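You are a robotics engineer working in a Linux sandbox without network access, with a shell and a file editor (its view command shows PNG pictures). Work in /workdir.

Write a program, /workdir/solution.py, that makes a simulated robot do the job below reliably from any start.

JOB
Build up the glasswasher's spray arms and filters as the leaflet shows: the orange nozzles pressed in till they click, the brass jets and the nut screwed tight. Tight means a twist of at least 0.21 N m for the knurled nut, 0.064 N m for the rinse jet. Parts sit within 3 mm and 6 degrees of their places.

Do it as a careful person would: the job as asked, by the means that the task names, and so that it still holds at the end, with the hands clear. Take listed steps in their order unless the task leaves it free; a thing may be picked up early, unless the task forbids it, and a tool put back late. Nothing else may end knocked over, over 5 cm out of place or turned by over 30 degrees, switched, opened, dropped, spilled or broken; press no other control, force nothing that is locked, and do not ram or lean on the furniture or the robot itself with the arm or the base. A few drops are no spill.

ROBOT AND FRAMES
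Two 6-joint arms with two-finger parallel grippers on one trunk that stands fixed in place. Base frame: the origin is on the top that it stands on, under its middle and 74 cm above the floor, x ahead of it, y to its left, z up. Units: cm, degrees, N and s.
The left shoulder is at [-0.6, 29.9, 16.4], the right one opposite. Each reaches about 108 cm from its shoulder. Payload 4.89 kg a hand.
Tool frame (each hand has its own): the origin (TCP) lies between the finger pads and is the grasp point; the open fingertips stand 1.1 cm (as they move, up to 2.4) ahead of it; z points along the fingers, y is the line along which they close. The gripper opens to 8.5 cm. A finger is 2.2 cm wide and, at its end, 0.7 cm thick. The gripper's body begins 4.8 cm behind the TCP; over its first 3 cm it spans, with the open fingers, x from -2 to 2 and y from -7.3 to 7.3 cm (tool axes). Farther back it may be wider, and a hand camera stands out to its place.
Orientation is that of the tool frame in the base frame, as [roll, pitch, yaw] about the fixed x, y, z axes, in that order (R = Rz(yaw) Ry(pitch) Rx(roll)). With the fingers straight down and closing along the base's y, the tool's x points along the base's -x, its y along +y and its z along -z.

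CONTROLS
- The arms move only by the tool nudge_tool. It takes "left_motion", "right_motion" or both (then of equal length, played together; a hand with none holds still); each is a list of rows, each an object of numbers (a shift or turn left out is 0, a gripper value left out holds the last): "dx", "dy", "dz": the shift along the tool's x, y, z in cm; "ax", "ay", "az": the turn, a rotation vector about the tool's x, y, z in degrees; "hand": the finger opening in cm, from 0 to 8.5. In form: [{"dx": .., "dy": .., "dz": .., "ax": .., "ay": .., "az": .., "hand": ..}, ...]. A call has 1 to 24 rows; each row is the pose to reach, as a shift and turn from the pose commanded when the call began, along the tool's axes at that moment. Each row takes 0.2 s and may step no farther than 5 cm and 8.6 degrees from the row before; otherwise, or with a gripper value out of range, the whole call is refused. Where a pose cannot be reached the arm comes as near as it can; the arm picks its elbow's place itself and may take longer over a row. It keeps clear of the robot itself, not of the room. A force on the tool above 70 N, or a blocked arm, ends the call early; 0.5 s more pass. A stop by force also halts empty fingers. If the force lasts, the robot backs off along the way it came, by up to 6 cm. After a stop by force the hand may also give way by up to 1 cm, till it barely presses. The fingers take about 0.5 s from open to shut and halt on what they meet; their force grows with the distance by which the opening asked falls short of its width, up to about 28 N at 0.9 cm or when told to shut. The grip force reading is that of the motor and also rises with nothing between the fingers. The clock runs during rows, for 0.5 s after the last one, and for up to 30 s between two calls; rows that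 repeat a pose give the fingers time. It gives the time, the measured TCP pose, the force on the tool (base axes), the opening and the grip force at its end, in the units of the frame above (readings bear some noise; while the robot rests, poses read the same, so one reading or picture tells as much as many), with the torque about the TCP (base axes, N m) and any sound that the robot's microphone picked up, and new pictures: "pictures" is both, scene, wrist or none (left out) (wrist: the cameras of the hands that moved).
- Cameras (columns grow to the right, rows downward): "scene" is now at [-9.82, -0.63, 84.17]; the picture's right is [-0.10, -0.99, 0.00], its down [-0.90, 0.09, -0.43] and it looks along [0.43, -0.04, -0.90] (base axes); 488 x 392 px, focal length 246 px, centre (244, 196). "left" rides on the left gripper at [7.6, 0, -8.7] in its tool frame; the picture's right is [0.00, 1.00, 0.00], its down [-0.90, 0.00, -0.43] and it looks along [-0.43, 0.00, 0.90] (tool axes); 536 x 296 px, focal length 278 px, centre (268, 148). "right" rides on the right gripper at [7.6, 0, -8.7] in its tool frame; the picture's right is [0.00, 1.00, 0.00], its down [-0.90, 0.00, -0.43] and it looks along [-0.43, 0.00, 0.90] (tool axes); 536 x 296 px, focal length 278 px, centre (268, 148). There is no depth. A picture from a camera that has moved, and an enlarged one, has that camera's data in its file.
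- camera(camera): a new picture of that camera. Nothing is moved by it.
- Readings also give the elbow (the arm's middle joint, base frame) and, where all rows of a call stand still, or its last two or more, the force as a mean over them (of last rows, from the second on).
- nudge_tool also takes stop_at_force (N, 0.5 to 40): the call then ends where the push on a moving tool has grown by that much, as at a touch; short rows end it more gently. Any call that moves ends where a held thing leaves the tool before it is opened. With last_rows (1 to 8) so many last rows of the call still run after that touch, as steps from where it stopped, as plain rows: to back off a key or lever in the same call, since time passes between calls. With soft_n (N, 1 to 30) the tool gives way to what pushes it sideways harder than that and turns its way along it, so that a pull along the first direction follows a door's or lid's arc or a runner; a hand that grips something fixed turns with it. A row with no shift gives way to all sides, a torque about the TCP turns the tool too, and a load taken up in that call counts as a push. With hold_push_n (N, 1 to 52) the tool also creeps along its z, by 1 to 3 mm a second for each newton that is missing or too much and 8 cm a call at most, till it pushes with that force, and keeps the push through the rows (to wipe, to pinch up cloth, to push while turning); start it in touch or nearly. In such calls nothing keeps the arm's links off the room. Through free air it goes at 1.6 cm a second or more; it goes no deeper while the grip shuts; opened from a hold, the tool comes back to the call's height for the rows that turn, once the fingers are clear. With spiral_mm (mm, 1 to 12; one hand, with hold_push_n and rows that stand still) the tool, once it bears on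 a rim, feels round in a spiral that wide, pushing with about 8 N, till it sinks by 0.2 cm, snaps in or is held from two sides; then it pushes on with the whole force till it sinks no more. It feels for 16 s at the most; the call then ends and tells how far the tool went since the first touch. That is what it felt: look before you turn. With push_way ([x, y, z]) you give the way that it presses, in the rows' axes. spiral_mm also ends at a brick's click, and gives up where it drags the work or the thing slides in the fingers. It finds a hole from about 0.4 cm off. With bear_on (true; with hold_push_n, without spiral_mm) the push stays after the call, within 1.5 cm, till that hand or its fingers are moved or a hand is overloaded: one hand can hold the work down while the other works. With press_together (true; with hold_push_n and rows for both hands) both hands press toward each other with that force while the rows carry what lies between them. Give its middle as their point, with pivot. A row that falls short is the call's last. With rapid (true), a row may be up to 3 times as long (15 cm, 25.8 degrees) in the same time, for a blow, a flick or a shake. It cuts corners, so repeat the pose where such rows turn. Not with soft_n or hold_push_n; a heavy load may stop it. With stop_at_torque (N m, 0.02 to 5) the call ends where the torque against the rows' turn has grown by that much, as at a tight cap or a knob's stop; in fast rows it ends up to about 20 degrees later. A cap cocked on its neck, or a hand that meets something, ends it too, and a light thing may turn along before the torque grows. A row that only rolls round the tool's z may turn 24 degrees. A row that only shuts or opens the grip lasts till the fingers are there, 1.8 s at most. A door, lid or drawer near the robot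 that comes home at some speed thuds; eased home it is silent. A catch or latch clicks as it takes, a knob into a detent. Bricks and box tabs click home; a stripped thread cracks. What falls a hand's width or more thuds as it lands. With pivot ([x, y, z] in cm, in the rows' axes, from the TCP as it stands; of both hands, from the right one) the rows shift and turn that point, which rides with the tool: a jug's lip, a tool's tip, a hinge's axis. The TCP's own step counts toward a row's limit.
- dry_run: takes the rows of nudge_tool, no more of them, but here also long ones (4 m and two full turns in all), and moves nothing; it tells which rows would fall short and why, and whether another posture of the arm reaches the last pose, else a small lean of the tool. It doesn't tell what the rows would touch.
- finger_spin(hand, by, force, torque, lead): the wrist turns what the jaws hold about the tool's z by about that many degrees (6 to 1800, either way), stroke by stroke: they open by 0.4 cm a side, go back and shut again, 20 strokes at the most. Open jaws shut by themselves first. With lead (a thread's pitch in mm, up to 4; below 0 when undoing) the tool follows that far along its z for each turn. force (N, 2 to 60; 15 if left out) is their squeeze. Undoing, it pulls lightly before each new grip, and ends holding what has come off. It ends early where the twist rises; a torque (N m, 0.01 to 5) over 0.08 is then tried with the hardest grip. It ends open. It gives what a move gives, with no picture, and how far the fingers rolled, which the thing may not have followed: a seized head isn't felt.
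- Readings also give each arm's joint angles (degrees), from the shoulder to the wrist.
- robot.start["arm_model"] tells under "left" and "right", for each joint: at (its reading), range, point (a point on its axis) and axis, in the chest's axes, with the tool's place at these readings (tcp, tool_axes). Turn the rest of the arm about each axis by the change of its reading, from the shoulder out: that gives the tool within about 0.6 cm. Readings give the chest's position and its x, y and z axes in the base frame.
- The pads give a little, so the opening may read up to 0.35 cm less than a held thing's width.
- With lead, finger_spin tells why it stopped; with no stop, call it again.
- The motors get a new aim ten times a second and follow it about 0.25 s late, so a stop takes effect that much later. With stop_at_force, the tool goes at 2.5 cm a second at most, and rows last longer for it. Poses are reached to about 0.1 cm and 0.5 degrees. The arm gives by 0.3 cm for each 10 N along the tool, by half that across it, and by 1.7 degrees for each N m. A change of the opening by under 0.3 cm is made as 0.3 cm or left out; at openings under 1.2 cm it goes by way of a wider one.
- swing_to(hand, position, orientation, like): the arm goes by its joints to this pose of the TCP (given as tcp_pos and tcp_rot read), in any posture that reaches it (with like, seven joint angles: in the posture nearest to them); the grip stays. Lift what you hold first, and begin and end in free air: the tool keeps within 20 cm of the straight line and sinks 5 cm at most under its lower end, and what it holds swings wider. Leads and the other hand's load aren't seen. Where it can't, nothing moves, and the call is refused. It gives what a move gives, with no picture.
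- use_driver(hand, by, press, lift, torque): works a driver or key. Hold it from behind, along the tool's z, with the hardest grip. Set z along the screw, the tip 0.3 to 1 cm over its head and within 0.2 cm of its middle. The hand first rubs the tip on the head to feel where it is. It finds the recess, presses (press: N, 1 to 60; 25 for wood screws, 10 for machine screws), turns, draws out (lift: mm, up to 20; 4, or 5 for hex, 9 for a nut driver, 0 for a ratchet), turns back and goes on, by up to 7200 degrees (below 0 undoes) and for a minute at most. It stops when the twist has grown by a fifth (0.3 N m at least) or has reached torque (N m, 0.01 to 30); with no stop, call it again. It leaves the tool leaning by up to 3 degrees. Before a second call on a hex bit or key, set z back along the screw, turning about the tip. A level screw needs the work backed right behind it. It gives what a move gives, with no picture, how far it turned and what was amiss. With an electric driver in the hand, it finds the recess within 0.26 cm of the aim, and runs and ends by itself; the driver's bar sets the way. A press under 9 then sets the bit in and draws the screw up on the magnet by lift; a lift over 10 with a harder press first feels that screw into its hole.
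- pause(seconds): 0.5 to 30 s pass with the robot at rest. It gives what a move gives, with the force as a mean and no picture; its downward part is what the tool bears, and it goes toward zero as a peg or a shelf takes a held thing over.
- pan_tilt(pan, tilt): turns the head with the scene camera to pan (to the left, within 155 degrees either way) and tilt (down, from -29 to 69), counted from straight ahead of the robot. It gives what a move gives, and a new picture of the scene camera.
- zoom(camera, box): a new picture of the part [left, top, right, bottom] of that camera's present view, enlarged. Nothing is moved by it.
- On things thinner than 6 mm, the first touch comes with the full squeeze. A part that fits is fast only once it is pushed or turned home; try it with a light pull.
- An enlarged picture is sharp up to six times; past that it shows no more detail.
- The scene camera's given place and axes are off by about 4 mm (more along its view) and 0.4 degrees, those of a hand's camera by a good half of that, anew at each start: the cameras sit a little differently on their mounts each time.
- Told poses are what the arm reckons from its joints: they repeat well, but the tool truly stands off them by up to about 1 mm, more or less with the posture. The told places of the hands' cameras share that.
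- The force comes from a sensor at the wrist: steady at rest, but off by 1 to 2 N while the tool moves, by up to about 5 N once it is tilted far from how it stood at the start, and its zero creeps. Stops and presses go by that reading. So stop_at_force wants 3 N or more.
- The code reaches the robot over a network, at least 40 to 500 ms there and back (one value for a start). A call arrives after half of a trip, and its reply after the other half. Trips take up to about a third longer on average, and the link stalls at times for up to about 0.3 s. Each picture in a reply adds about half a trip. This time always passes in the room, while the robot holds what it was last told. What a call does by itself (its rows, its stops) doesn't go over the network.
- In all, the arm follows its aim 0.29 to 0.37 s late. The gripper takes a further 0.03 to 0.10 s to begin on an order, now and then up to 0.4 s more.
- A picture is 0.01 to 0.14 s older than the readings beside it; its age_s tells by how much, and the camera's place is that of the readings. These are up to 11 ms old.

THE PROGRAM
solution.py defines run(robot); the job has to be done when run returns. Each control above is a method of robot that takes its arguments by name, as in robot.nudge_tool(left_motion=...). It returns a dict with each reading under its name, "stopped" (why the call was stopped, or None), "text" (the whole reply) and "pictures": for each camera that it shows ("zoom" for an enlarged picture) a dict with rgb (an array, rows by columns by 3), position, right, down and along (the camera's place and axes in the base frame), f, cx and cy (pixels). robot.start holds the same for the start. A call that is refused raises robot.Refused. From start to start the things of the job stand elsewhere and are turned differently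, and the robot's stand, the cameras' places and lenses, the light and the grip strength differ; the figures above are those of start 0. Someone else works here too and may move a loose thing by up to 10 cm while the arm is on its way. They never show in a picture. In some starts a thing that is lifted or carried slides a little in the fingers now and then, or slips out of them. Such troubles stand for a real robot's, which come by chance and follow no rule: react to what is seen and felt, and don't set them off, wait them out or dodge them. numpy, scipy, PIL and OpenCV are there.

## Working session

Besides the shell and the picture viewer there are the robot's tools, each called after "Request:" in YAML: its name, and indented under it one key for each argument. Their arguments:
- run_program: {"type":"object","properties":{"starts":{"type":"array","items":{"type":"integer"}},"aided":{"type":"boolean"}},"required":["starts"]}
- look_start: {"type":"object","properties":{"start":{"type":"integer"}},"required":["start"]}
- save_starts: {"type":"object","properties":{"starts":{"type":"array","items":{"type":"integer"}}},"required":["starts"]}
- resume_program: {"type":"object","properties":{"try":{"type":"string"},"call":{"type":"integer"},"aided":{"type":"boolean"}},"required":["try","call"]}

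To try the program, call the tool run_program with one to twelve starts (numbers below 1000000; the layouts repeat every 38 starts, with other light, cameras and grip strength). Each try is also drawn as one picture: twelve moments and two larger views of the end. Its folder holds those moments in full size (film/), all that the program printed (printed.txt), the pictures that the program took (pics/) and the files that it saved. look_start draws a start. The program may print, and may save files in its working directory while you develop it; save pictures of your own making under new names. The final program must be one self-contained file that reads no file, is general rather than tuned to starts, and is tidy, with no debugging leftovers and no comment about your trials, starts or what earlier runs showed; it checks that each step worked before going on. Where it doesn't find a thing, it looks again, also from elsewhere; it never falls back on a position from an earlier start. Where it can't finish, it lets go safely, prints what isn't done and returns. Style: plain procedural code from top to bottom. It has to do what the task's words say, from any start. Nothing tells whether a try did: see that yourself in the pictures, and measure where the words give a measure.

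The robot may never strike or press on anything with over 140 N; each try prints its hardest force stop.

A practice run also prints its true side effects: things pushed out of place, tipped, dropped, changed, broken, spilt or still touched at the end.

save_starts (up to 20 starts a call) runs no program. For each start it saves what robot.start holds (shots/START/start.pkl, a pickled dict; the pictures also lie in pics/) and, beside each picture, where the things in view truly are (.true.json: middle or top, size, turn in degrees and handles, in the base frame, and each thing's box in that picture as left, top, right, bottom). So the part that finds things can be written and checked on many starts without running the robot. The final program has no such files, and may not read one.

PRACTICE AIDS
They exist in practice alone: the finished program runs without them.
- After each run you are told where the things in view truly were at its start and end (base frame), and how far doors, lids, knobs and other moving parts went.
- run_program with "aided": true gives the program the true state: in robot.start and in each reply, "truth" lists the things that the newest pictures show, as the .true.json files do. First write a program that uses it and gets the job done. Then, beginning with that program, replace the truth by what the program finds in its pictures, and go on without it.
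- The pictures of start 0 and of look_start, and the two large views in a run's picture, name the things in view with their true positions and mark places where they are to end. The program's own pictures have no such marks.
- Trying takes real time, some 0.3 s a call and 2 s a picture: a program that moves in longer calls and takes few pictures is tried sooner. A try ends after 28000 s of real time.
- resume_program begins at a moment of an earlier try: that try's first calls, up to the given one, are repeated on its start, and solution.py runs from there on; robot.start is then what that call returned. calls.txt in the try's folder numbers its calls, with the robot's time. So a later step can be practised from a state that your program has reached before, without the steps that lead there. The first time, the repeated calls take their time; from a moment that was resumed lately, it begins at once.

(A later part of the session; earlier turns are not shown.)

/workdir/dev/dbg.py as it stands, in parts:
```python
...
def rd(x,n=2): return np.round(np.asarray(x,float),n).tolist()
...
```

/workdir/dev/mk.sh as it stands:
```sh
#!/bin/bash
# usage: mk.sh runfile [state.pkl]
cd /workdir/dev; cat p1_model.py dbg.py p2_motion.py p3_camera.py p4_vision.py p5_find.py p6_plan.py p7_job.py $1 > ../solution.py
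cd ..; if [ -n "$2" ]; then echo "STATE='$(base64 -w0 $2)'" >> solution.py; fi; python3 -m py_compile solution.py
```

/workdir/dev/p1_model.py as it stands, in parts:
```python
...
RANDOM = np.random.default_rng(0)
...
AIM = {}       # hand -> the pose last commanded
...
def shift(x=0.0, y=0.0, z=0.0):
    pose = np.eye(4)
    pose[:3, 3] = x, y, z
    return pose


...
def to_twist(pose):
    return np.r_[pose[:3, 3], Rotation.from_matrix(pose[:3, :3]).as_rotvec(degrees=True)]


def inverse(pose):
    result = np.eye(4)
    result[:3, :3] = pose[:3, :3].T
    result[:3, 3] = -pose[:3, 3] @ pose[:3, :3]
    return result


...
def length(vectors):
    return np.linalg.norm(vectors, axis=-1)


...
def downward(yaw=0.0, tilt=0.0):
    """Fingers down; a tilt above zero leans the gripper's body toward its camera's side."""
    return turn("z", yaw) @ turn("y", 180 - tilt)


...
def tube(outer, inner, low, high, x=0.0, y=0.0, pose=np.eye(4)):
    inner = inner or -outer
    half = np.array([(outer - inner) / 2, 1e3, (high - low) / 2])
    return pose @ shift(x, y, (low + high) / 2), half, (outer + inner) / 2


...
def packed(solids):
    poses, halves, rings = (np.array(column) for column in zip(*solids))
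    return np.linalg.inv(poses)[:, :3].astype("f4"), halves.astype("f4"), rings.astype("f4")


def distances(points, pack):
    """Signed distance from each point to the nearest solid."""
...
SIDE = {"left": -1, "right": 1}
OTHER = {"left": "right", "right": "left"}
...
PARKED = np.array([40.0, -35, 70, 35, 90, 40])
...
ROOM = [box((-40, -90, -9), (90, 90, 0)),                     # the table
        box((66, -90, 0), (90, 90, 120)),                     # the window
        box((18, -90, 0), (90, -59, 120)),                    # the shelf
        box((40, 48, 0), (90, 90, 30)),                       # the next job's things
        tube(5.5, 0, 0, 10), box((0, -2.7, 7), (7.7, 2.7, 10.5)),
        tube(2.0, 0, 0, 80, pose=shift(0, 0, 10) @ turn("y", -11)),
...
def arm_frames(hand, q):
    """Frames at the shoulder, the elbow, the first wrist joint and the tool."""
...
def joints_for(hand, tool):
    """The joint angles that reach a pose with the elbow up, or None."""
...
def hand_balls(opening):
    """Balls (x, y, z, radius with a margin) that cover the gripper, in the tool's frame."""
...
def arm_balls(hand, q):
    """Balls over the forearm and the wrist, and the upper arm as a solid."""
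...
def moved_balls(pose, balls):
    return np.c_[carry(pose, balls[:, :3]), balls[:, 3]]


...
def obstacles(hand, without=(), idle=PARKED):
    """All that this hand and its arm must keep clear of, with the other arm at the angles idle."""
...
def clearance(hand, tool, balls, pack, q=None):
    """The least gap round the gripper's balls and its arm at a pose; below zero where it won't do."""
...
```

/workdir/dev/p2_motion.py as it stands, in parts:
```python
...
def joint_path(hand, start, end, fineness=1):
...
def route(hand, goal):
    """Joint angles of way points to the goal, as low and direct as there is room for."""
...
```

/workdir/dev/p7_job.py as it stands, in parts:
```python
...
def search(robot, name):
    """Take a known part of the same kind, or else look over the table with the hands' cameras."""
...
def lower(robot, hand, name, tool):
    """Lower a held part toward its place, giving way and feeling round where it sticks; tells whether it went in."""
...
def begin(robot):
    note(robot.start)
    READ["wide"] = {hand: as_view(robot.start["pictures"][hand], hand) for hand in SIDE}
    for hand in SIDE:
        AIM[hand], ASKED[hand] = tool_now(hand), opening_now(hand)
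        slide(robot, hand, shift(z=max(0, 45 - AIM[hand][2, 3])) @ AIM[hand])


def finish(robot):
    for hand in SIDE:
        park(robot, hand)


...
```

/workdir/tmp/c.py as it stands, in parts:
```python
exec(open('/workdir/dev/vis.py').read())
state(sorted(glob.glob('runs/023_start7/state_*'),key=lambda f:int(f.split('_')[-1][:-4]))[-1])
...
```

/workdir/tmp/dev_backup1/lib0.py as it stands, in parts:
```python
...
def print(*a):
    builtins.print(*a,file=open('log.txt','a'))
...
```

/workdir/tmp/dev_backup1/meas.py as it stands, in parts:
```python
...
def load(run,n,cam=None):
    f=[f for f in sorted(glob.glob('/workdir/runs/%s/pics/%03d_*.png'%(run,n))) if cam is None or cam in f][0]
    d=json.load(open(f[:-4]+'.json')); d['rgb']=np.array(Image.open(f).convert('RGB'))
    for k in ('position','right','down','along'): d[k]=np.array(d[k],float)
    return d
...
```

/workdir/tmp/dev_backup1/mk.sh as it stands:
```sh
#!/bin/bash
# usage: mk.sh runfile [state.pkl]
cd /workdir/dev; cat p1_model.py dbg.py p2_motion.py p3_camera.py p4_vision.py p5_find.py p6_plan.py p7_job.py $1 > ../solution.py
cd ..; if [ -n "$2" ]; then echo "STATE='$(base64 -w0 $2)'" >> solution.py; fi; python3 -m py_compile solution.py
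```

View /workdir/start0/pics/000_scene.png

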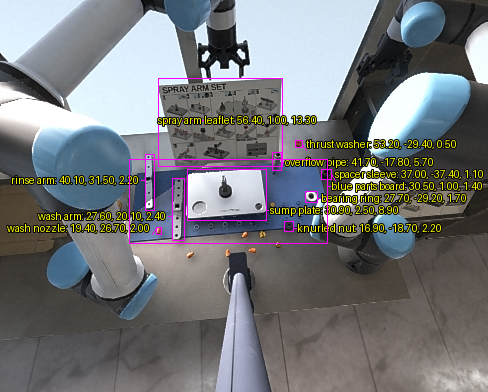

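```bash
cd /workdir; cat > dev/t9.py <<'EOF'
def run(robot):
    begin(robot); finish(robot); out=[]
    for hand in SIDE:
        pack=obstacles(hand); own=packed(ROOM[4:]+arm_balls(OTHER[hand],PARKED)[1]); n=0
        while n<260:
            p=np.array([RANDOM.uniform(8,30),RANDOM.uniform(-48,48),RANDOM.uniform(2.5,6)])
            yaw,tilt=RANDOM.uniform(0,360),RANDOM.choice([0,0,20,-20,40,-40,60,-60]); tool=shift(*p)@downward(yaw,tilt)
            balls=hand_balls(8.5); c=clearance(hand,tool,balls,pack)
            if c<.03: continue
            c2=clearance(hand,tool,balls,own)
            if c2>7: continue
            q=joints_for(hand,tool)
            try: legs=route(hand,q)
            except Setback: continue
            poses=[arm_frames(hand,x)[3] for a,b in legs for x in joint_path(hand,a,b)]
            idx=np.unique(np.linspace(0,len(poses)-1,20).round().astype(int)); back=inverse(AIM[hand])
            rows=[dict(zip(("dx","dy","dz","ax","ay","az"),map(float,to_twist(back@poses[i])))) for i in idx]
            try: t=robot.dry_run(**{hand+'_motion':rows})['text']
            except robot.Refused as e: t='REFUSED '+str(e)
            out.append(dict(hand=hand,tool=tool,q=q,text=t,n=len(rows),c=c2,p=p,yaw=yaw,tilt=tilt)); n+=1
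    pickle.dump(out,open('probe.pkl','wb'))
EOF
dev/mk.sh t9.py; echo ok; grep -h -i "would meet\|out of reach" runs/023_start*/log.txt | cut -c1-420 | head
```

```text
ok
[726]    send left 13 None {} |  ['left hand out of reach, approached as far as the arm can: row 5 (row 5: the arm would meet the other arm; short by 0.3 cm and 4.0 degrees)']
[1395]    send left 3 None {} |  ['left hand out of reach, approached as far as the arm can: row 1 (row 1: the arm would meet the other arm; short by 0.6 cm and 0.0 degrees)']
[1396]    send left 16 None {'stop_at_force': 5} |  ['left hand out of reach, approached as far as the arm can: row 2 (row 2: the arm would meet the other arm; short by 0.4 cm and 0.0 degrees)']
[568]    send left 10 None {} |  ['left hand out of reach, approached as far as the arm can: row 9 (row 9: the arm would meet the other arm; short by 0.7 cm and 0.0 degrees)']
[587]    send left 23 None {} |  ["left hand out of reach, approached as far as the arm can: row 3 (row 3: the arm would meet the robot's body; short by 0.3 cm and 4.0 degrees)"]
```

Request:
run_program:
  starts: [0]
  aided: true

```text
start 0: the program ran to its end; ended at 214 s after 524 calls; force stops 0; side effects: none; picture: runs/029_start0/film.png
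truly, at the start (base frame, cm): sump plate middle [30.9, 2.5, 8.9], turned -90.0 degrees; overflow pipe middle [41.7, -17.8, 5.7], turned -95.0 degrees; bearing ring middle [27.7, -29.2, 1.7], turned -12.0 degrees; wash arm middle [27.6, 20.1, 2.4], turned 179.0 degrees; spacer sleeve middle [37.0, -37.4, 1.1], turned -79.0 degrees; rinse arm middle [40.1, 31.5, 2.2], turned 5.0 degrees; thrust washer middle [53.2, -29.4, 0.5], turned 111.0 degrees; knurled nut middle [16.9, -18.7, 2.2], turned 53.0 degrees; wash nozzle middle [19.4, 26.7, 2.0], turned 1.0 degrees; spray arm leaflet middle [56.4, 1.0, 13.3], turned -90.0 degrees; blue parts board middle [30.5, 1.0, 1.4], turned -90.0 degrees
truly, at the end (base frame, cm): sump plate middle [30.9, 2.5, 8.9], turned -90.0 degrees; filter cup middle [19.6, -36.6, 2.6], turned 87.0 degrees; fine sieve middle [26.0, -40.0, 2.1], turned 5.0 degrees; overflow pipe middle [41.7, -17.8, 5.7], turned -95.0 degrees; bearing ring middle [27.7, -29.2, 1.7], turned -12.0 degrees; wash arm middle [27.6, 20.1, 2.4], turned 179.0 degrees; spacer sleeve middle [37.0, -37.4, 1.1], turned -79.0 degrees; rinse arm middle [40.1, 31.5, 2.2], turned 5.0 degrees; thrust washer middle [53.2, -29.4, 0.5], turned 111.0 degrees; knurled nut middle [16.9, -18.7, 2.2], turned 53.0 degrees; wash nozzle middle [15.3, -3.0, 0.8], turned 36.0 degrees; wash nozzle middle [19.4, 26.7, 2.0], turned 1.0 degrees; wash nozzle middle [9.6, 3.2, 0.8], turned 7.0 degrees; wash nozzle middle [9.7, -5.1, 0.8], turned 81.0 degrees; wash nozzle middle [10.2, 15.8, 0.8], turned -56.0 degrees; wash nozzle middle [15.3, -27.0, 1.2], turned 67.0 degrees
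```

```bash
cd /workdir; cat > tmp/q.py <<'EOF'
exec(open('dev/vis.py').read())
P=pickle.load(open('runs/029_start0/probe.pkl','rb'))
import collections
print(P[0]['text'][:300])
bad=[p for p in P if 'short' in p['text'] and 'no row' not in p['text'].lower()]
print(len(P),collections.Counter(re.sub(r'[-\d.]+','#',p['text'])[:110] for p in P).most_common(12))
EOF
python3 tmp/q.py
```

```text
every row is in reach
520 [('every row is in reach', 423), ('left hand would fall short: row #, #, #, #, # (row #: joint # at its end (# is at the shoulder); short by # cm', 10), ('left hand would fall short: row #, # (row #: joint # at its end (# is at the shoulder); short by # cm and # de', 9), ("left hand would fall short: row # (row #: the arm would meet the robot's body; short by # cm and # degrees; no", 9), ('left hand would fall short: row #, #, #, # (row #: joint # at its end (# is at the shoulder); short by # cm an', 9), ("right hand would fall short: row # (row #: the arm would meet the robot's body; short by # cm and # degrees; n", 9), ('right hand would fall short: row #, #, # (row #: joint # at its end (# is at the shoulder); short by # cm and ', 8), ('right hand would fall short: row #, #, #, #, # (row #: joint # at its end (# is at the shoulder); short by # c', 7), ('right hand would fall short: row #, #, #, # (row #: joint # at its end (# is at the shoulder); short by # cm a', 6), ('left hand would fall short: row #, #, # (row #: joint # at its end (# is at the shoulder); short by # cm and #', 5), ("left hand would fall short: row #, # (row #: the arm would meet the robot's body; short by # cm and # degrees;", 4), ('right hand would fall short: row #, # (row #: joint # at its end (# is at the shoulder); short by # cm and # d', 4)]
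```

```bash
cd /workdir; cat > tmp/q.py <<'EOF'
exec(open('dev/vis.py').read())
P=pickle.load(open('runs/029_start0/probe.pkl','rb'))
import collections
for p in P:
    if 'every row' in p['text']: continue
    rows=[int(x) for x in re.search(r'row ([\d, ]+) \(',p['text']).group(1).split(',')]
    why=re.search(r'\(row \d+: ([^;]*); short by ([\d.]+) cm and ([\d.]+)',p['text'])
    p['why']=why.group(1)[:34]
    if 'joint' in p['why']:
        if RANDOM.random()<.2: print('   ',p['hand'],rd(p['q'],0),rows,p['n'],why.groups())
        continue
    print(p['hand'][0],rd(p['p'],0),'yaw',round(p['yaw']),'t',p['tilt'],'c',round(p['c'],1),rd(p['q'],0),rows,p['n'],p['why'][19:],why.group(2),why.group(3))
EOF
python3 tmp/q.py
```

```text
l [12.0, -35.0, 3.0] yaw 237 t 40 c 0.2 [65.0, 44.0, 94.0, 163.0, 57.0, -51.0] [19, 20] 20 the robot's bod 3.0 4.0
l [11.0, -26.0, 3.0] yaw 318 t -20 c 0.9 [71.0, 44.0, 75.0, 101.0, 81.0, 27.0] [20] 20 the robot's bod 2.2 1.0
    left [55.0, 5.0, 137.0, 142.0, 90.0, -151.0] [18, 19, 20] 20 ('joint 6 at its end (1 is at the shoulder)', '0.4', '53.0')
    left [71.0, 51.0, 69.0, 139.0, 94.0, -168.0] [16, 17, 18, 19, 20] 20 ('joint 6 at its end (1 is at the shoulder)', '1.1', '54.0')
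l [12.0, -28.0, 6.0] yaw 174 t 40 c 2.1 [63.0, 44.0, 74.0, 94.0, 57.0, -130.0] [20] 20 the other arm 1.9 190.0
l [19.0, -38.0, 5.0] yaw 66 t -20 c 0.6 [67.0, 45.0, 78.0, 137.0, 76.0, 135.0] [20] 20 the robot's bod 1.4 1.0
l [9.0, -32.0, 5.0] yaw 231 t 60 c 1.0 [61.0, 46.0, 105.0, 184.0, 37.0, -51.0] [20] 20 the robot's bod 3.2 6.0
l [27.0, 44.0, 3.0] yaw 70 t -20 c 0.2 [-54.0, -23.0, 156.0, 113.0, 85.0, 15.0] [18, 19] 19 the robot's bod 1.4 0.0
l [20.0, -32.0, 4.0] yaw 95 t 20 c 1.2 [71.0, 57.0, 48.0, 85.0, 95.0, 166.0] [20] 20 the robot's bod 1.0 1.0
l [20.0, -42.0, 3.0] yaw 173 t 0 c 0.4 [71.0, 59.0, 47.0, 107.0, 90.0, -116.0] [20] 20 the robot's bod 3.5 276.0
l [23.0, -1.0, 3.0] yaw 104 t -60 c 1.4 [30.0, 53.0, 155.0, 259.0, 51.0, 152.0] [19, 20] 20 the robot's bod 0.6 1.0
l [17.0, -34.0, 6.0] yaw 262 t 0 c 0.0 [72.0, 45.0, 70.0, 115.0, 90.0, -26.0] [20] 20 the robot's bod 3.4 3.0
l [18.0, 44.0, 5.0] yaw 179 t 40 c 2.7 [-33.0, -16.0, 152.0, 102.0, 111.0, 152.0] [19, 20] 20 the robot's bod 5.4 0.0
    left [57.0, 27.0, 101.0, 90.0, 76.0, -163.0] [17, 18, 19, 20] 20 ('joint 6 at its end (1 is at the shoulder)', '0.9', '58.0')
    left [65.0, 25.0, 116.0, 157.0, 102.0, -143.0] [18, 19, 20] 20 ('joint 6 at its end (1 is at the shoulder)', '0.5', '59.0')
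    left [68.0, 42.0, 78.0, 120.0, 90.0, -152.0] [17, 18, 19, 20] 20 ('joint 6 at its end (1 is at the shoulder)', '1.1', '58.0')
l [13.0, -22.0, 6.0] yaw 24 t 0 c 1.4 [72.0, 30.0, 96.0, 127.0, 90.0, 96.0] [19] 19 the other arm 0.8 0.0
l [15.0, -36.0, 6.0] yaw 200 t 40 c 1.0 [62.0, 47.0, 73.0, 114.0, 50.0, -100.0] [20] 20 the robot's bod 2.3 4.0
    left [73.0, 40.0, 90.0, 142.0, 106.0, -128.0] [19, 20] 20 ('joint 6 at its end (1 is at the shoulder)', '1.2', '59.0')
    left [68.0, 13.0, 126.0, 139.0, 90.0, -168.0] [16, 17, 18, 19, 20] 20 ('joint 6 at its end (1 is at the shoulder)', '0.8', '56.0')
l [28.0, 44.0, 4.0] yaw 276 t 0 c 0.1 [-43.0, -36.0, 161.0, 124.0, 90.0, -127.0] [20] 20 the robot's bod 1.3 2.0
l [20.0, 14.0, 6.0] yaw 11 t 60 c 2.8 [76.0, 21.0, 153.0, 180.0, 150.0, 84.0] [15, 16, 17, 18, 19, 20] 20 the robot's bod 0.8 2.0
l [15.0, 33.0, 3.0] yaw 269 t -60 c 1.1 [49.0, 8.0, 147.0, 103.0, 125.0, -24.0] [18] 18 the robot's bod 1.7 3.0
l [17.0, 32.0, 4.0] yaw 254 t -40 c 0.3 [43.0, -17.0, 158.0, 120.0, 125.0, -56.0] [17] 17 the robot's bod 1.3 3.0
l [18.0, 46.0, 6.0] yaw 214 t 40 c 3.1 [-56.0, -16.0, 150.0, 96.0, 104.0, 162.0] [16, 18, 19] 20 the robot's bod 1.1 196.0
l [11.0, -27.0, 3.0] yaw 343 t 0 c 0.3 [74.0, 37.0, 88.0, 125.0, 90.0, 58.0] [20] 20 the other arm 3.6 1.0
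    left [40.0, 10.0, 128.0, 100.0, 75.0, -161.0] [19, 20] 20 ('joint 6 at its end (1 is at the shoulder)', '0.5', '37.0')
r [10.0, 27.0, 4.0] yaw 102 t 0 c 1.5 [75.0, 37.0, 89.0, 125.0, 90.0, -27.0] [20] 20 the other arm 1.1 1.0
r [27.0, 14.0, 5.0] yaw 151 t -60 c 0.4 [76.0, 40.0, 94.0, 110.0, 147.0, -62.0] [20] 20 the other arm 1.6 3.0
r [10.0, 27.0, 5.0] yaw 84 t 0 c 0.4 [76.0, 36.0, 88.0, 124.0, 90.0, -8.0] [19, 20] 20 the other arm 1.8 2.0
r [12.0, -36.0, 3.0] yaw 46 t -60 c 0.5 [18.0, 6.0, 149.0, 98.0, 114.0, -15.0] [19] 19 the robot's bod 2.7 4.0
    right [45.0, -2.0, 141.0, 119.0, 84.0, -164.0] [18, 19, 20] 20 ('joint 6 at its end (1 is at the shoulder)', '0.6', '45.0')
r [9.0, 32.0, 3.0] yaw 284 t -40 c 0.1 [70.0, 41.0, 105.0, 181.0, 69.0, 152.0] [20] 20 the robot's bod 3.5 4.0
r [10.0, 30.0, 3.0] yaw 155 t 40 c 0.4 [63.0, 42.0, 91.0, 131.0, 50.0, -93.0] [19, 20] 20 the robot's bod 0.6 1.0
r [17.0, 37.0, 6.0] yaw 292 t -60 c 0.6 [60.0, 50.0, 97.0, 194.0, 47.0, 147.0] [20] 20 the robot's bod 2.9 3.0
r [27.0, -39.0, 6.0] yaw 294 t 0 c 0.7 [-30.0, -41.0, 159.0, 119.0, 90.0, 36.0] [16] 16 the robot's bod 0.3 0.0
r [9.0, -30.0, 5.0] yaw 56 t -40 c 0.3 [36.0, -16.0, 151.0, 97.0, 103.0, -16.0] [15] 15 the robot's bod 0.7 1.0
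    right [66.0, 43.0, 73.0, 117.0, 90.0, -163.0] [16, 17, 18, 19, 20] 20 ('joint 6 at its end (1 is at the shoulder)', '1.2', '61.0')
r [8.0, -22.0, 6.0] yaw 334 t 0 c 1.3 [43.0, -45.0, 160.0, 115.0, 90.0, 69.0] [14] 14 the robot's bod 1.1 0.0
r [17.0, 28.0, 3.0] yaw 31 t -20 c 2.2 [67.0, 47.0, 70.0, 100.0, 79.0, 34.0] [20] 20 the robot's bod 0.7 0.0
r [22.0, -29.0, 6.0] yaw 44 t 0 c 0.4 [-3.0, -45.0, 160.0, 114.0, 90.0, -47.0] [14] 14 the robot's bod 0.8 1.0
r [12.0, 28.0, 3.0] yaw 56 t 0 c 0.8 [74.0, 39.0, 86.0, 125.0, 90.0, 18.0] [20] 20 the robot's bod 1.7 0.0
r [8.0, 23.0, 3.0] yaw 88 t 0 c 2.5 [76.0, 34.0, 95.0, 129.0, 90.0, -12.0] [20] 20 the other arm 3.2 3.0
    right [46.0, -6.0, 145.0, 139.0, 90.0, -158.0] [18, 19, 20] 20 ('joint 6 at its end (1 is at the shoulder)', '0.3', '47.0')
r [22.0, -1.0, 6.0] yaw 94 t 60 c 1.3 [20.0, 33.0, 160.0, 218.0, 34.0, -60.0] [20] 20 the robot's bod 0.9 0.0
    right [67.0, 53.0, 57.0, 110.0, 90.0, -167.0] [16, 17, 18, 19, 20] 20 ('joint 6 at its end (1 is at the shoulder)', '1.2', '57.0')
r [18.0, -39.0, 5.0] yaw 252 t 60 c 0.0 [23.0, -0.0, 150.0, 101.0, 131.0, 150.0] [19] 19 the robot's bod 2.0 3.0
    right [68.0, 22.0, 112.0, 135.0, 90.0, -149.0] [17, 18, 19, 20] 20 ('joint 6 at its end (1 is at the shoulder)', '1.0', '62.0')
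```

```bash
cd /workdir; cat > tmp/q.py <<'EOF'
exec(open('dev/vis.py').read())
P=pickle.load(open('runs/029_start0/probe.pkl','rb'))
rows=[]
for p in P:
    if 'joint' in p['text']: continue
    bad='every row' not in p['text']; hand=p['hand']; s=SIDE[hand]
    arm,upper=arm_balls(hand,p['q']); g=moved_balls(p['tool'],hand_balls(8.5))
    S=dict(mast=ROOM[6:7],foot=ROOM[4:6],own=[tube(7.6,0,0,23,6,-42*s)],oth=[tube(7.6,0,0,23,6,42*s)],oup=arm_balls(OTHER[hand],PARKED)[1][:1],osh=arm_balls(OTHER[hand],PARKED)[1][1:],up=upper)
    hb=hand_balls(8.5)
    B=dict(fing=g[hb[:,2]>-8],body=g[hb[:,2]<=-8],wrist=arm[7:],fore=arm[:7])
    f={a+'/'+b:(distances(B[a][:,:3],packed(S[b]))-B[a][:,3]).min() for a in B for b in S if not(b=='up' and a in('fore',))}
    rows.append((bad,f,p))
    if bad: print(p['text'].split('meet ')[1][4:9],re.search(r'short by ([\d.]+)',p['text']).group(1),{k:round(float(v),1) for k,v in sorted(f.items(),key=lambda kv:kv[1])[:3]})
print()
for k in rows[0][1]:
    v=np.array([r[1][k] for r in rows if not r[0]]); 
    if v.min()<4: print(k,rd(np.sort(v)[:10],1),(v<2).sum(),(v<3.2).sum())
EOF
python3 tmp/q.py
```

```text
robot 3.0 {'fing/oth': 0.2, 'body/oth': 2.4, 'body/osh': 4.0}
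robot 2.2 {'fing/oth': 0.9, 'body/oth': 2.8, 'fing/osh': 2.9}
other 1.9 {'fing/oth': 2.1, 'fing/osh': 5.4, 'body/oth': 6.4}
robot 1.4 {'body/oth': 0.6, 'fing/oth': 1.6, 'body/osh': 4.2}
robot 3.2 {'fing/oth': 1.0, 'wrist/foot': 4.9, 'fing/osh': 6.6}
robot 1.4 {'body/up': 0.7, 'fore/own': 1.9, 'wrist/own': 3.0}
robot 1.0 {'fing/oth': 1.2, 'body/oth': 2.5, 'wrist/oth': 3.4}
robot 3.5 {'body/oth': 0.4, 'wrist/oth': 1.6, 'body/osh': 4.1}
robot 0.6 {'body/up': 1.9, 'fore/own': 2.1, 'wrist/own': 3.4}
robot 3.4 {'fing/oth': 0.0, 'body/oth': 0.3, 'fing/osh': 1.4}
robot 5.4 {'fing/own': 2.7, 'fore/own': 4.4, 'fing/up': 4.6}
other 0.8 {'body/osh': 1.4, 'body/oup': 4.2, 'body/oth': 6.3}
robot 2.3 {'fing/oth': 1.0, 'body/oth': 3.7, 'body/osh': 5.3}
robot 1.3 {'fore/own': 0.1, 'wrist/own': 0.4, 'wrist/up': 0.4}
robot 0.8 {'body/mast': 2.8, 'body/foot': 3.4, 'wrist/up': 4.9}
robot 1.7 {'fing/own': 1.1, 'body/foot': 6.0, 'body/own': 6.2}
robot 1.3 {'fore/own': 0.3, 'wrist/own': 1.6, 'fing/own': 1.6}
robot 1.1 {'fing/own': 3.1, 'body/up': 4.4, 'fing/up': 4.6}
other 3.6 {'fing/oth': 0.3, 'body/osh': 0.6, 'fing/osh': 2.0}
other 1.1 {'body/osh': 1.5, 'body/oth': 2.2, 'fing/osh': 2.6}
other 1.6 {'body/osh': 0.4, 'body/oup': 2.1, 'body/oth': 4.2}
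other 1.8 {'fing/osh': 0.4, 'body/osh': 1.5, 'body/oth': 1.8}
robot 2.7 {'fing/own': 0.5, 'body/own': 3.1, 'body/up': 3.3}
robot 3.5 {'body/osh': 0.1, 'body/oth': 0.4, 'wrist/foot': 1.1}
robot 0.6 {'fing/oth': 0.4, 'body/oth': 4.5, 'body/osh': 5.6}
robot 2.9 {'fing/oth': 0.6, 'body/oth': 5.7, 'fing/osh': 6.9}
robot 0.3 {'body/up': 1.2, 'fore/own': 1.5, 'wrist/up': 1.5}
robot 0.7 {'body/up': 0.8, 'body/own': 2.2, 'fing/own': 2.4}
robot 1.1 {'wrist/up': 1.0, 'wrist/own': 1.3, 'fore/own': 1.3}
robot 0.7 {'fing/oth': 2.2, 'fing/osh': 5.5, 'body/oth': 5.9}
robot 0.8 {'body/up': 0.9, 'wrist/up': 1.3, 'wrist/own': 1.6}
robot 1.7 {'fing/oth': 0.8, 'fing/osh': 1.2, 'body/oth': 2.3}
other 3.2 {'fing/osh': 2.5, 'body/osh': 2.6, 'body/oup': 4.5}
robot 0.9 {'fore/own': 1.3, 'wrist/up': 1.3, 'wrist/own': 2.7}
robot 2.0 {'fing/own': 0.0, 'fing/up': 5.4, 'fore/own': 5.9}

fing/foot [0.1, 0.2, 0.3, 0.3, 0.5, 0.6, 0.8, 0.8, 0.9, 0.9] 33 58
fing/own [1.8, 2.0, 2.5, 2.7, 3.4, 3.6, 3.9, 4.1, 4.1, 4.3] 1 4
fing/oth [0.9, 1.1, 1.4, 1.6, 1.9, 2.0, 2.2, 2.2, 2.3, 2.3] 5 15
fing/osh [2.9, 3.5, 4.3, 4.3, 5.1, 5.2, 5.6, 5.7, 5.7, 6.0] 0 1
fing/up [1.2, 2.8, 4.8, 5.3, 5.5, 5.7, 5.9, 5.9, 6.0, 6.0] 1 2
body/mast [0.0, 0.1, 0.2, 0.7, 1.8, 1.9, 3.2, 3.4, 3.5, 3.7] 6 7
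body/foot [0.1, 0.2, 0.4, 0.6, 0.7, 1.0, 1.0, 1.0, 1.1, 1.1] 16 30
body/own [3.5, 3.6, 3.7, 4.0, 4.6, 5.4, 5.5, 5.9, 6.2, 6.3] 0 0
body/oth [0.3, 0.3, 0.3, 0.4, 0.4, 0.5, 0.7, 0.7, 0.8, 0.9] 20 33
body/oup [2.5, 4.8, 5.0, 5.3, 5.3, 5.4, 5.6, 5.9, 6.0, 6.0] 0 1
body/osh [1.6, 1.6, 1.6, 1.8, 2.1, 2.4, 2.4, 2.5, 2.8, 2.9] 4 13
body/up [1.3, 2.4, 2.4, 2.9, 3.1, 3.2, 3.2, 3.2, 3.3, 3.4] 1 7
wrist/mast [0.5, 0.5, 1.0, 1.0, 1.7, 1.7, 1.8, 2.0, 2.1, 2.1] 7 19
wrist/foot [0.1, 0.6, 0.9, 1.8, 1.9, 2.1, 2.5, 4.0, 4.2, 4.5] 5 7
wrist/own [1.0, 1.2, 1.3, 1.4, 1.4, 1.5, 1.6, 1.7, 1.8, 1.8] 15 38
wrist/oth [0.2, 1.2, 1.3, 2.1, 2.5, 2.7, 2.9, 2.9, 3.7, 3.7] 3 8
wrist/up [0.5, 1.1, 1.3, 1.3, 1.6, 1.6, 1.6, 1.6, 1.7, 1.7] 15 40
fore/own [0.1, 0.2, 0.3, 0.4, 0.5, 0.6, 0.6, 0.7, 0.8, 0.8] 37 58
```

```bash
cd /workdir; cat > tmp/q.py <<'EOF'
exec(open('dev/vis.py').read())
L=[]
for s in range(20):
    f=glob.glob('runs/0%s_start%d/truth.json'%('09' if s<10 else '10',s))[0]; T=json.load(open(f))
    if s==0: print(type(T),T[0] if isinstance(T,list) else list(T)[:3])
    seen=set()
    for t in (T if isinstance(T,list) else T.values()):
        for u in (t if isinstance(t,list) else [t]):
            c=np.array(u['centre']); key=(u['name'],tuple(c.round(0)))
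            if key in seen: continue
            seen.add(key); d=min(length(c[:2]-(6,42)),length(c[:2]-(6,-42))); L.append((round(d,1),s,u['name'],rd(c,1),u.get('tilt')))
for l in sorted(L)[:16]: print(l)
EOF
python3 tmp/q.py; cat tmp/p.py; cat tmp/b.py
```

```text
<class 'list'> {'name': 'sump plate', 'centre': [30.9, 2.5, 8.9], 'size': [28.0, 18.0, 15.4], 'yaw': -90.0, 'tilt': 0, 'foot_top_z': [1.2, 16.6]}
(np.float64(11.2), 11, 'rinse jet', [12.9, -33.2, 1.0], 180)
(np.float64(11.8), 7, 'wash nozzle', [12.0, -31.8, 0.8], 90)
(np.float64(12.1), 18, 'filter cup', [16.9, -36.8, 2.6], 21)
(np.float64(12.8), 17, 'bearing ring', [17.7, -36.8, 0.5], 0)
(np.float64(12.9), 10, 'rinse jet', [14.0, -31.9, 1.0], 0)
(np.float64(13.0), 15, 'rinse jet', [13.1, -31.1, 1.0], 0)
(np.float64(13.5), 1, 'rinse jet', [15.6, -32.5, 1.0], 0)
(np.float64(14.1), 4, 'thrust washer', [19.7, -38.6, 0.5], 0)
(np.float64(14.2), 4, 'wash nozzle', [15.7, -31.6, 0.8], 90)
(np.float64(14.2), 8, 'fine sieve', [19.1, -36.5, 2.7], 32)
(np.float64(14.6), 0, 'filter cup', [19.6, -36.6, 2.6], 22)
(np.float64(14.6), 8, 'rinse jet', [15.2, -30.6, 0.9], 90)
(np.float64(15.2), 11, 'rinse jet', [12.1, -28.1, 1.0], 180)
(np.float64(15.6), 13, 'wash nozzle', [12.5, -27.8, 0.8], 90)
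(np.float64(15.7), 7, 'wash nozzle', [18.7, -32.8, 2.0], 90)
(np.float64(16.0), 11, 'bearing ring', [22.0, -40.9, 0.5], 0)
exec(open('/workdir/dev/vis.py').read()); exec(open('dev/p6_plan.py').read())
ORDER=["overflow pipe","filter cup","fine sieve","bearing ring","wash arm"]+["wash nozzle %d"%i for i in range(1,7)]+["spacer sleeve","rinse arm","thrust washer","knurled nut"]+["rinse jet %d"%i for i in range(1,5)]
for s in map(int,sys.argv[1:]):
    W,L=pickle.load(open('tmp/world%d.pkl'%s,'rb')); WORLD.clear(); WORLD.update(W); out=[]; T0=time.time()
    for n in ORDER:
        if n not in WORLD: continue
        o='%s(%.0f,%.0f;%.0f)'%(n.split()[1][:4],*place_of(WORLD[n])[:2],lean_of(WORLD[n]['pose']))
        for k in range(4):
            t0=time.time()
            try: m=plan_move(n)
            except Setback as e: o+=' FAIL'; break
            o+=' %s%.0f/%.0f:%.1f%s'%(m['hand'][0],np.degrees(np.arctan2(m['grip'][0,2],-m['grip'][2,2])),180-lean_of(m['pose']@m['grip']),m['cost'],'[%.0fs]'%(time.time()-t0) if time.time()-t0>4 else '')
            WORLD[n]['pose']=m['goal']
            if m['final']: break
        WORLD[n]['pose']=seat_of(n); out.append(o)
    print(s,'%.0fs'%(time.time()-T0),' | '.join(out))
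exec(open('/workdir/dev/vis.py').read())
for s in map(int,sys.argv[1:]):
    D=data(s); v=D['scene']; WORLD.clear(); LENS.clear(); t0=time.time()
    find_board(v); find_leaflet(whole_of(s,v)); find_plate(v)
    P=[]
    for h in SIDE:
        V=[x for x in D['calib'] if x['camera']==h]
        th=dict(kind='plate',pose=fit(V[:5],'plate',WORLD['plate']['pose'],[.6,.6,0,0,0,1],1.5)[0])
        calibrate(V,[(th,[.5,.5,.03,.03,.03,1])]); P.append(th['pose'])
    WORLD['plate']['pose']=P[0]@from_twist(to_twist(inverse(P[0])@P[1])/2)
    calibrate([v],[(WORLD['plate'],[.01]*6),(WORLD['board'],[1,1,.03,.03,.03,1])]); find_leaflet(whole_of(s,v))
    print(s,'board',rd(to_twist(WORLD['board']['pose'])[[0,1,2,5]]),'leaf',rd(to_twist(WORLD['leaflet']['pose'])[[0,1,5]],1),tr(D,'spray arm leaflet')[0]['centre'][:2],'plate',rd(to_twist(WORLD['plate']['pose'])[[0,1,5]]),'%.0fs'%(time.time()-t0))
    assign(v,list(PARTS)); out=[]; E=[]
    for n,k in PARTS.items():
        if n not in WORLD: out.append(n+' MISSING'); continue
        c=place_of(WORLD[n]); P=[p for p in D['parts'] if p['kind']==k and length((c-p['truth']['centre'])[:2])<1.3]
        if not P: out.append('%s ?(%.0f,%.0f) %.2f'%(n,c[0],c[1],WORLD[n]['match'])); continue
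        if len(P[0]['views'])<2: continue
        t=P[0]['truth']; pose,m=measure(P[0]['views'],n); e=carry(pose,middle_of(k))-t['centre']; dl=lean_of(pose)-t['tilt']; E.append([*np.abs(e),abs(dl),m,WORLD[n]['match']])
        if m>.4: WORLD[n]['pose']=pose
        if np.abs(e).max()>.16 or abs(dl)>2.5 or m<.65: out.append('%s e%s lean %.0f/%d m%.2f'%(n,rd(e),lean_of(pose),t['tilt'],m))
    print('    med',rd(np.median(E,0)),'minmatch',rd(np.min(E,0)[4:]),'%.0fs'%(time.time()-t0),'; '.join(out))
    pickle.dump((WORLD,LENS),open('tmp/world%d.pkl'%s,'wb'))
    Image.fromarray(overlay(v,[(w['kind'],w['pose']) for w in WORLD.values()])).save('tmp/o%d.png'%s)
```

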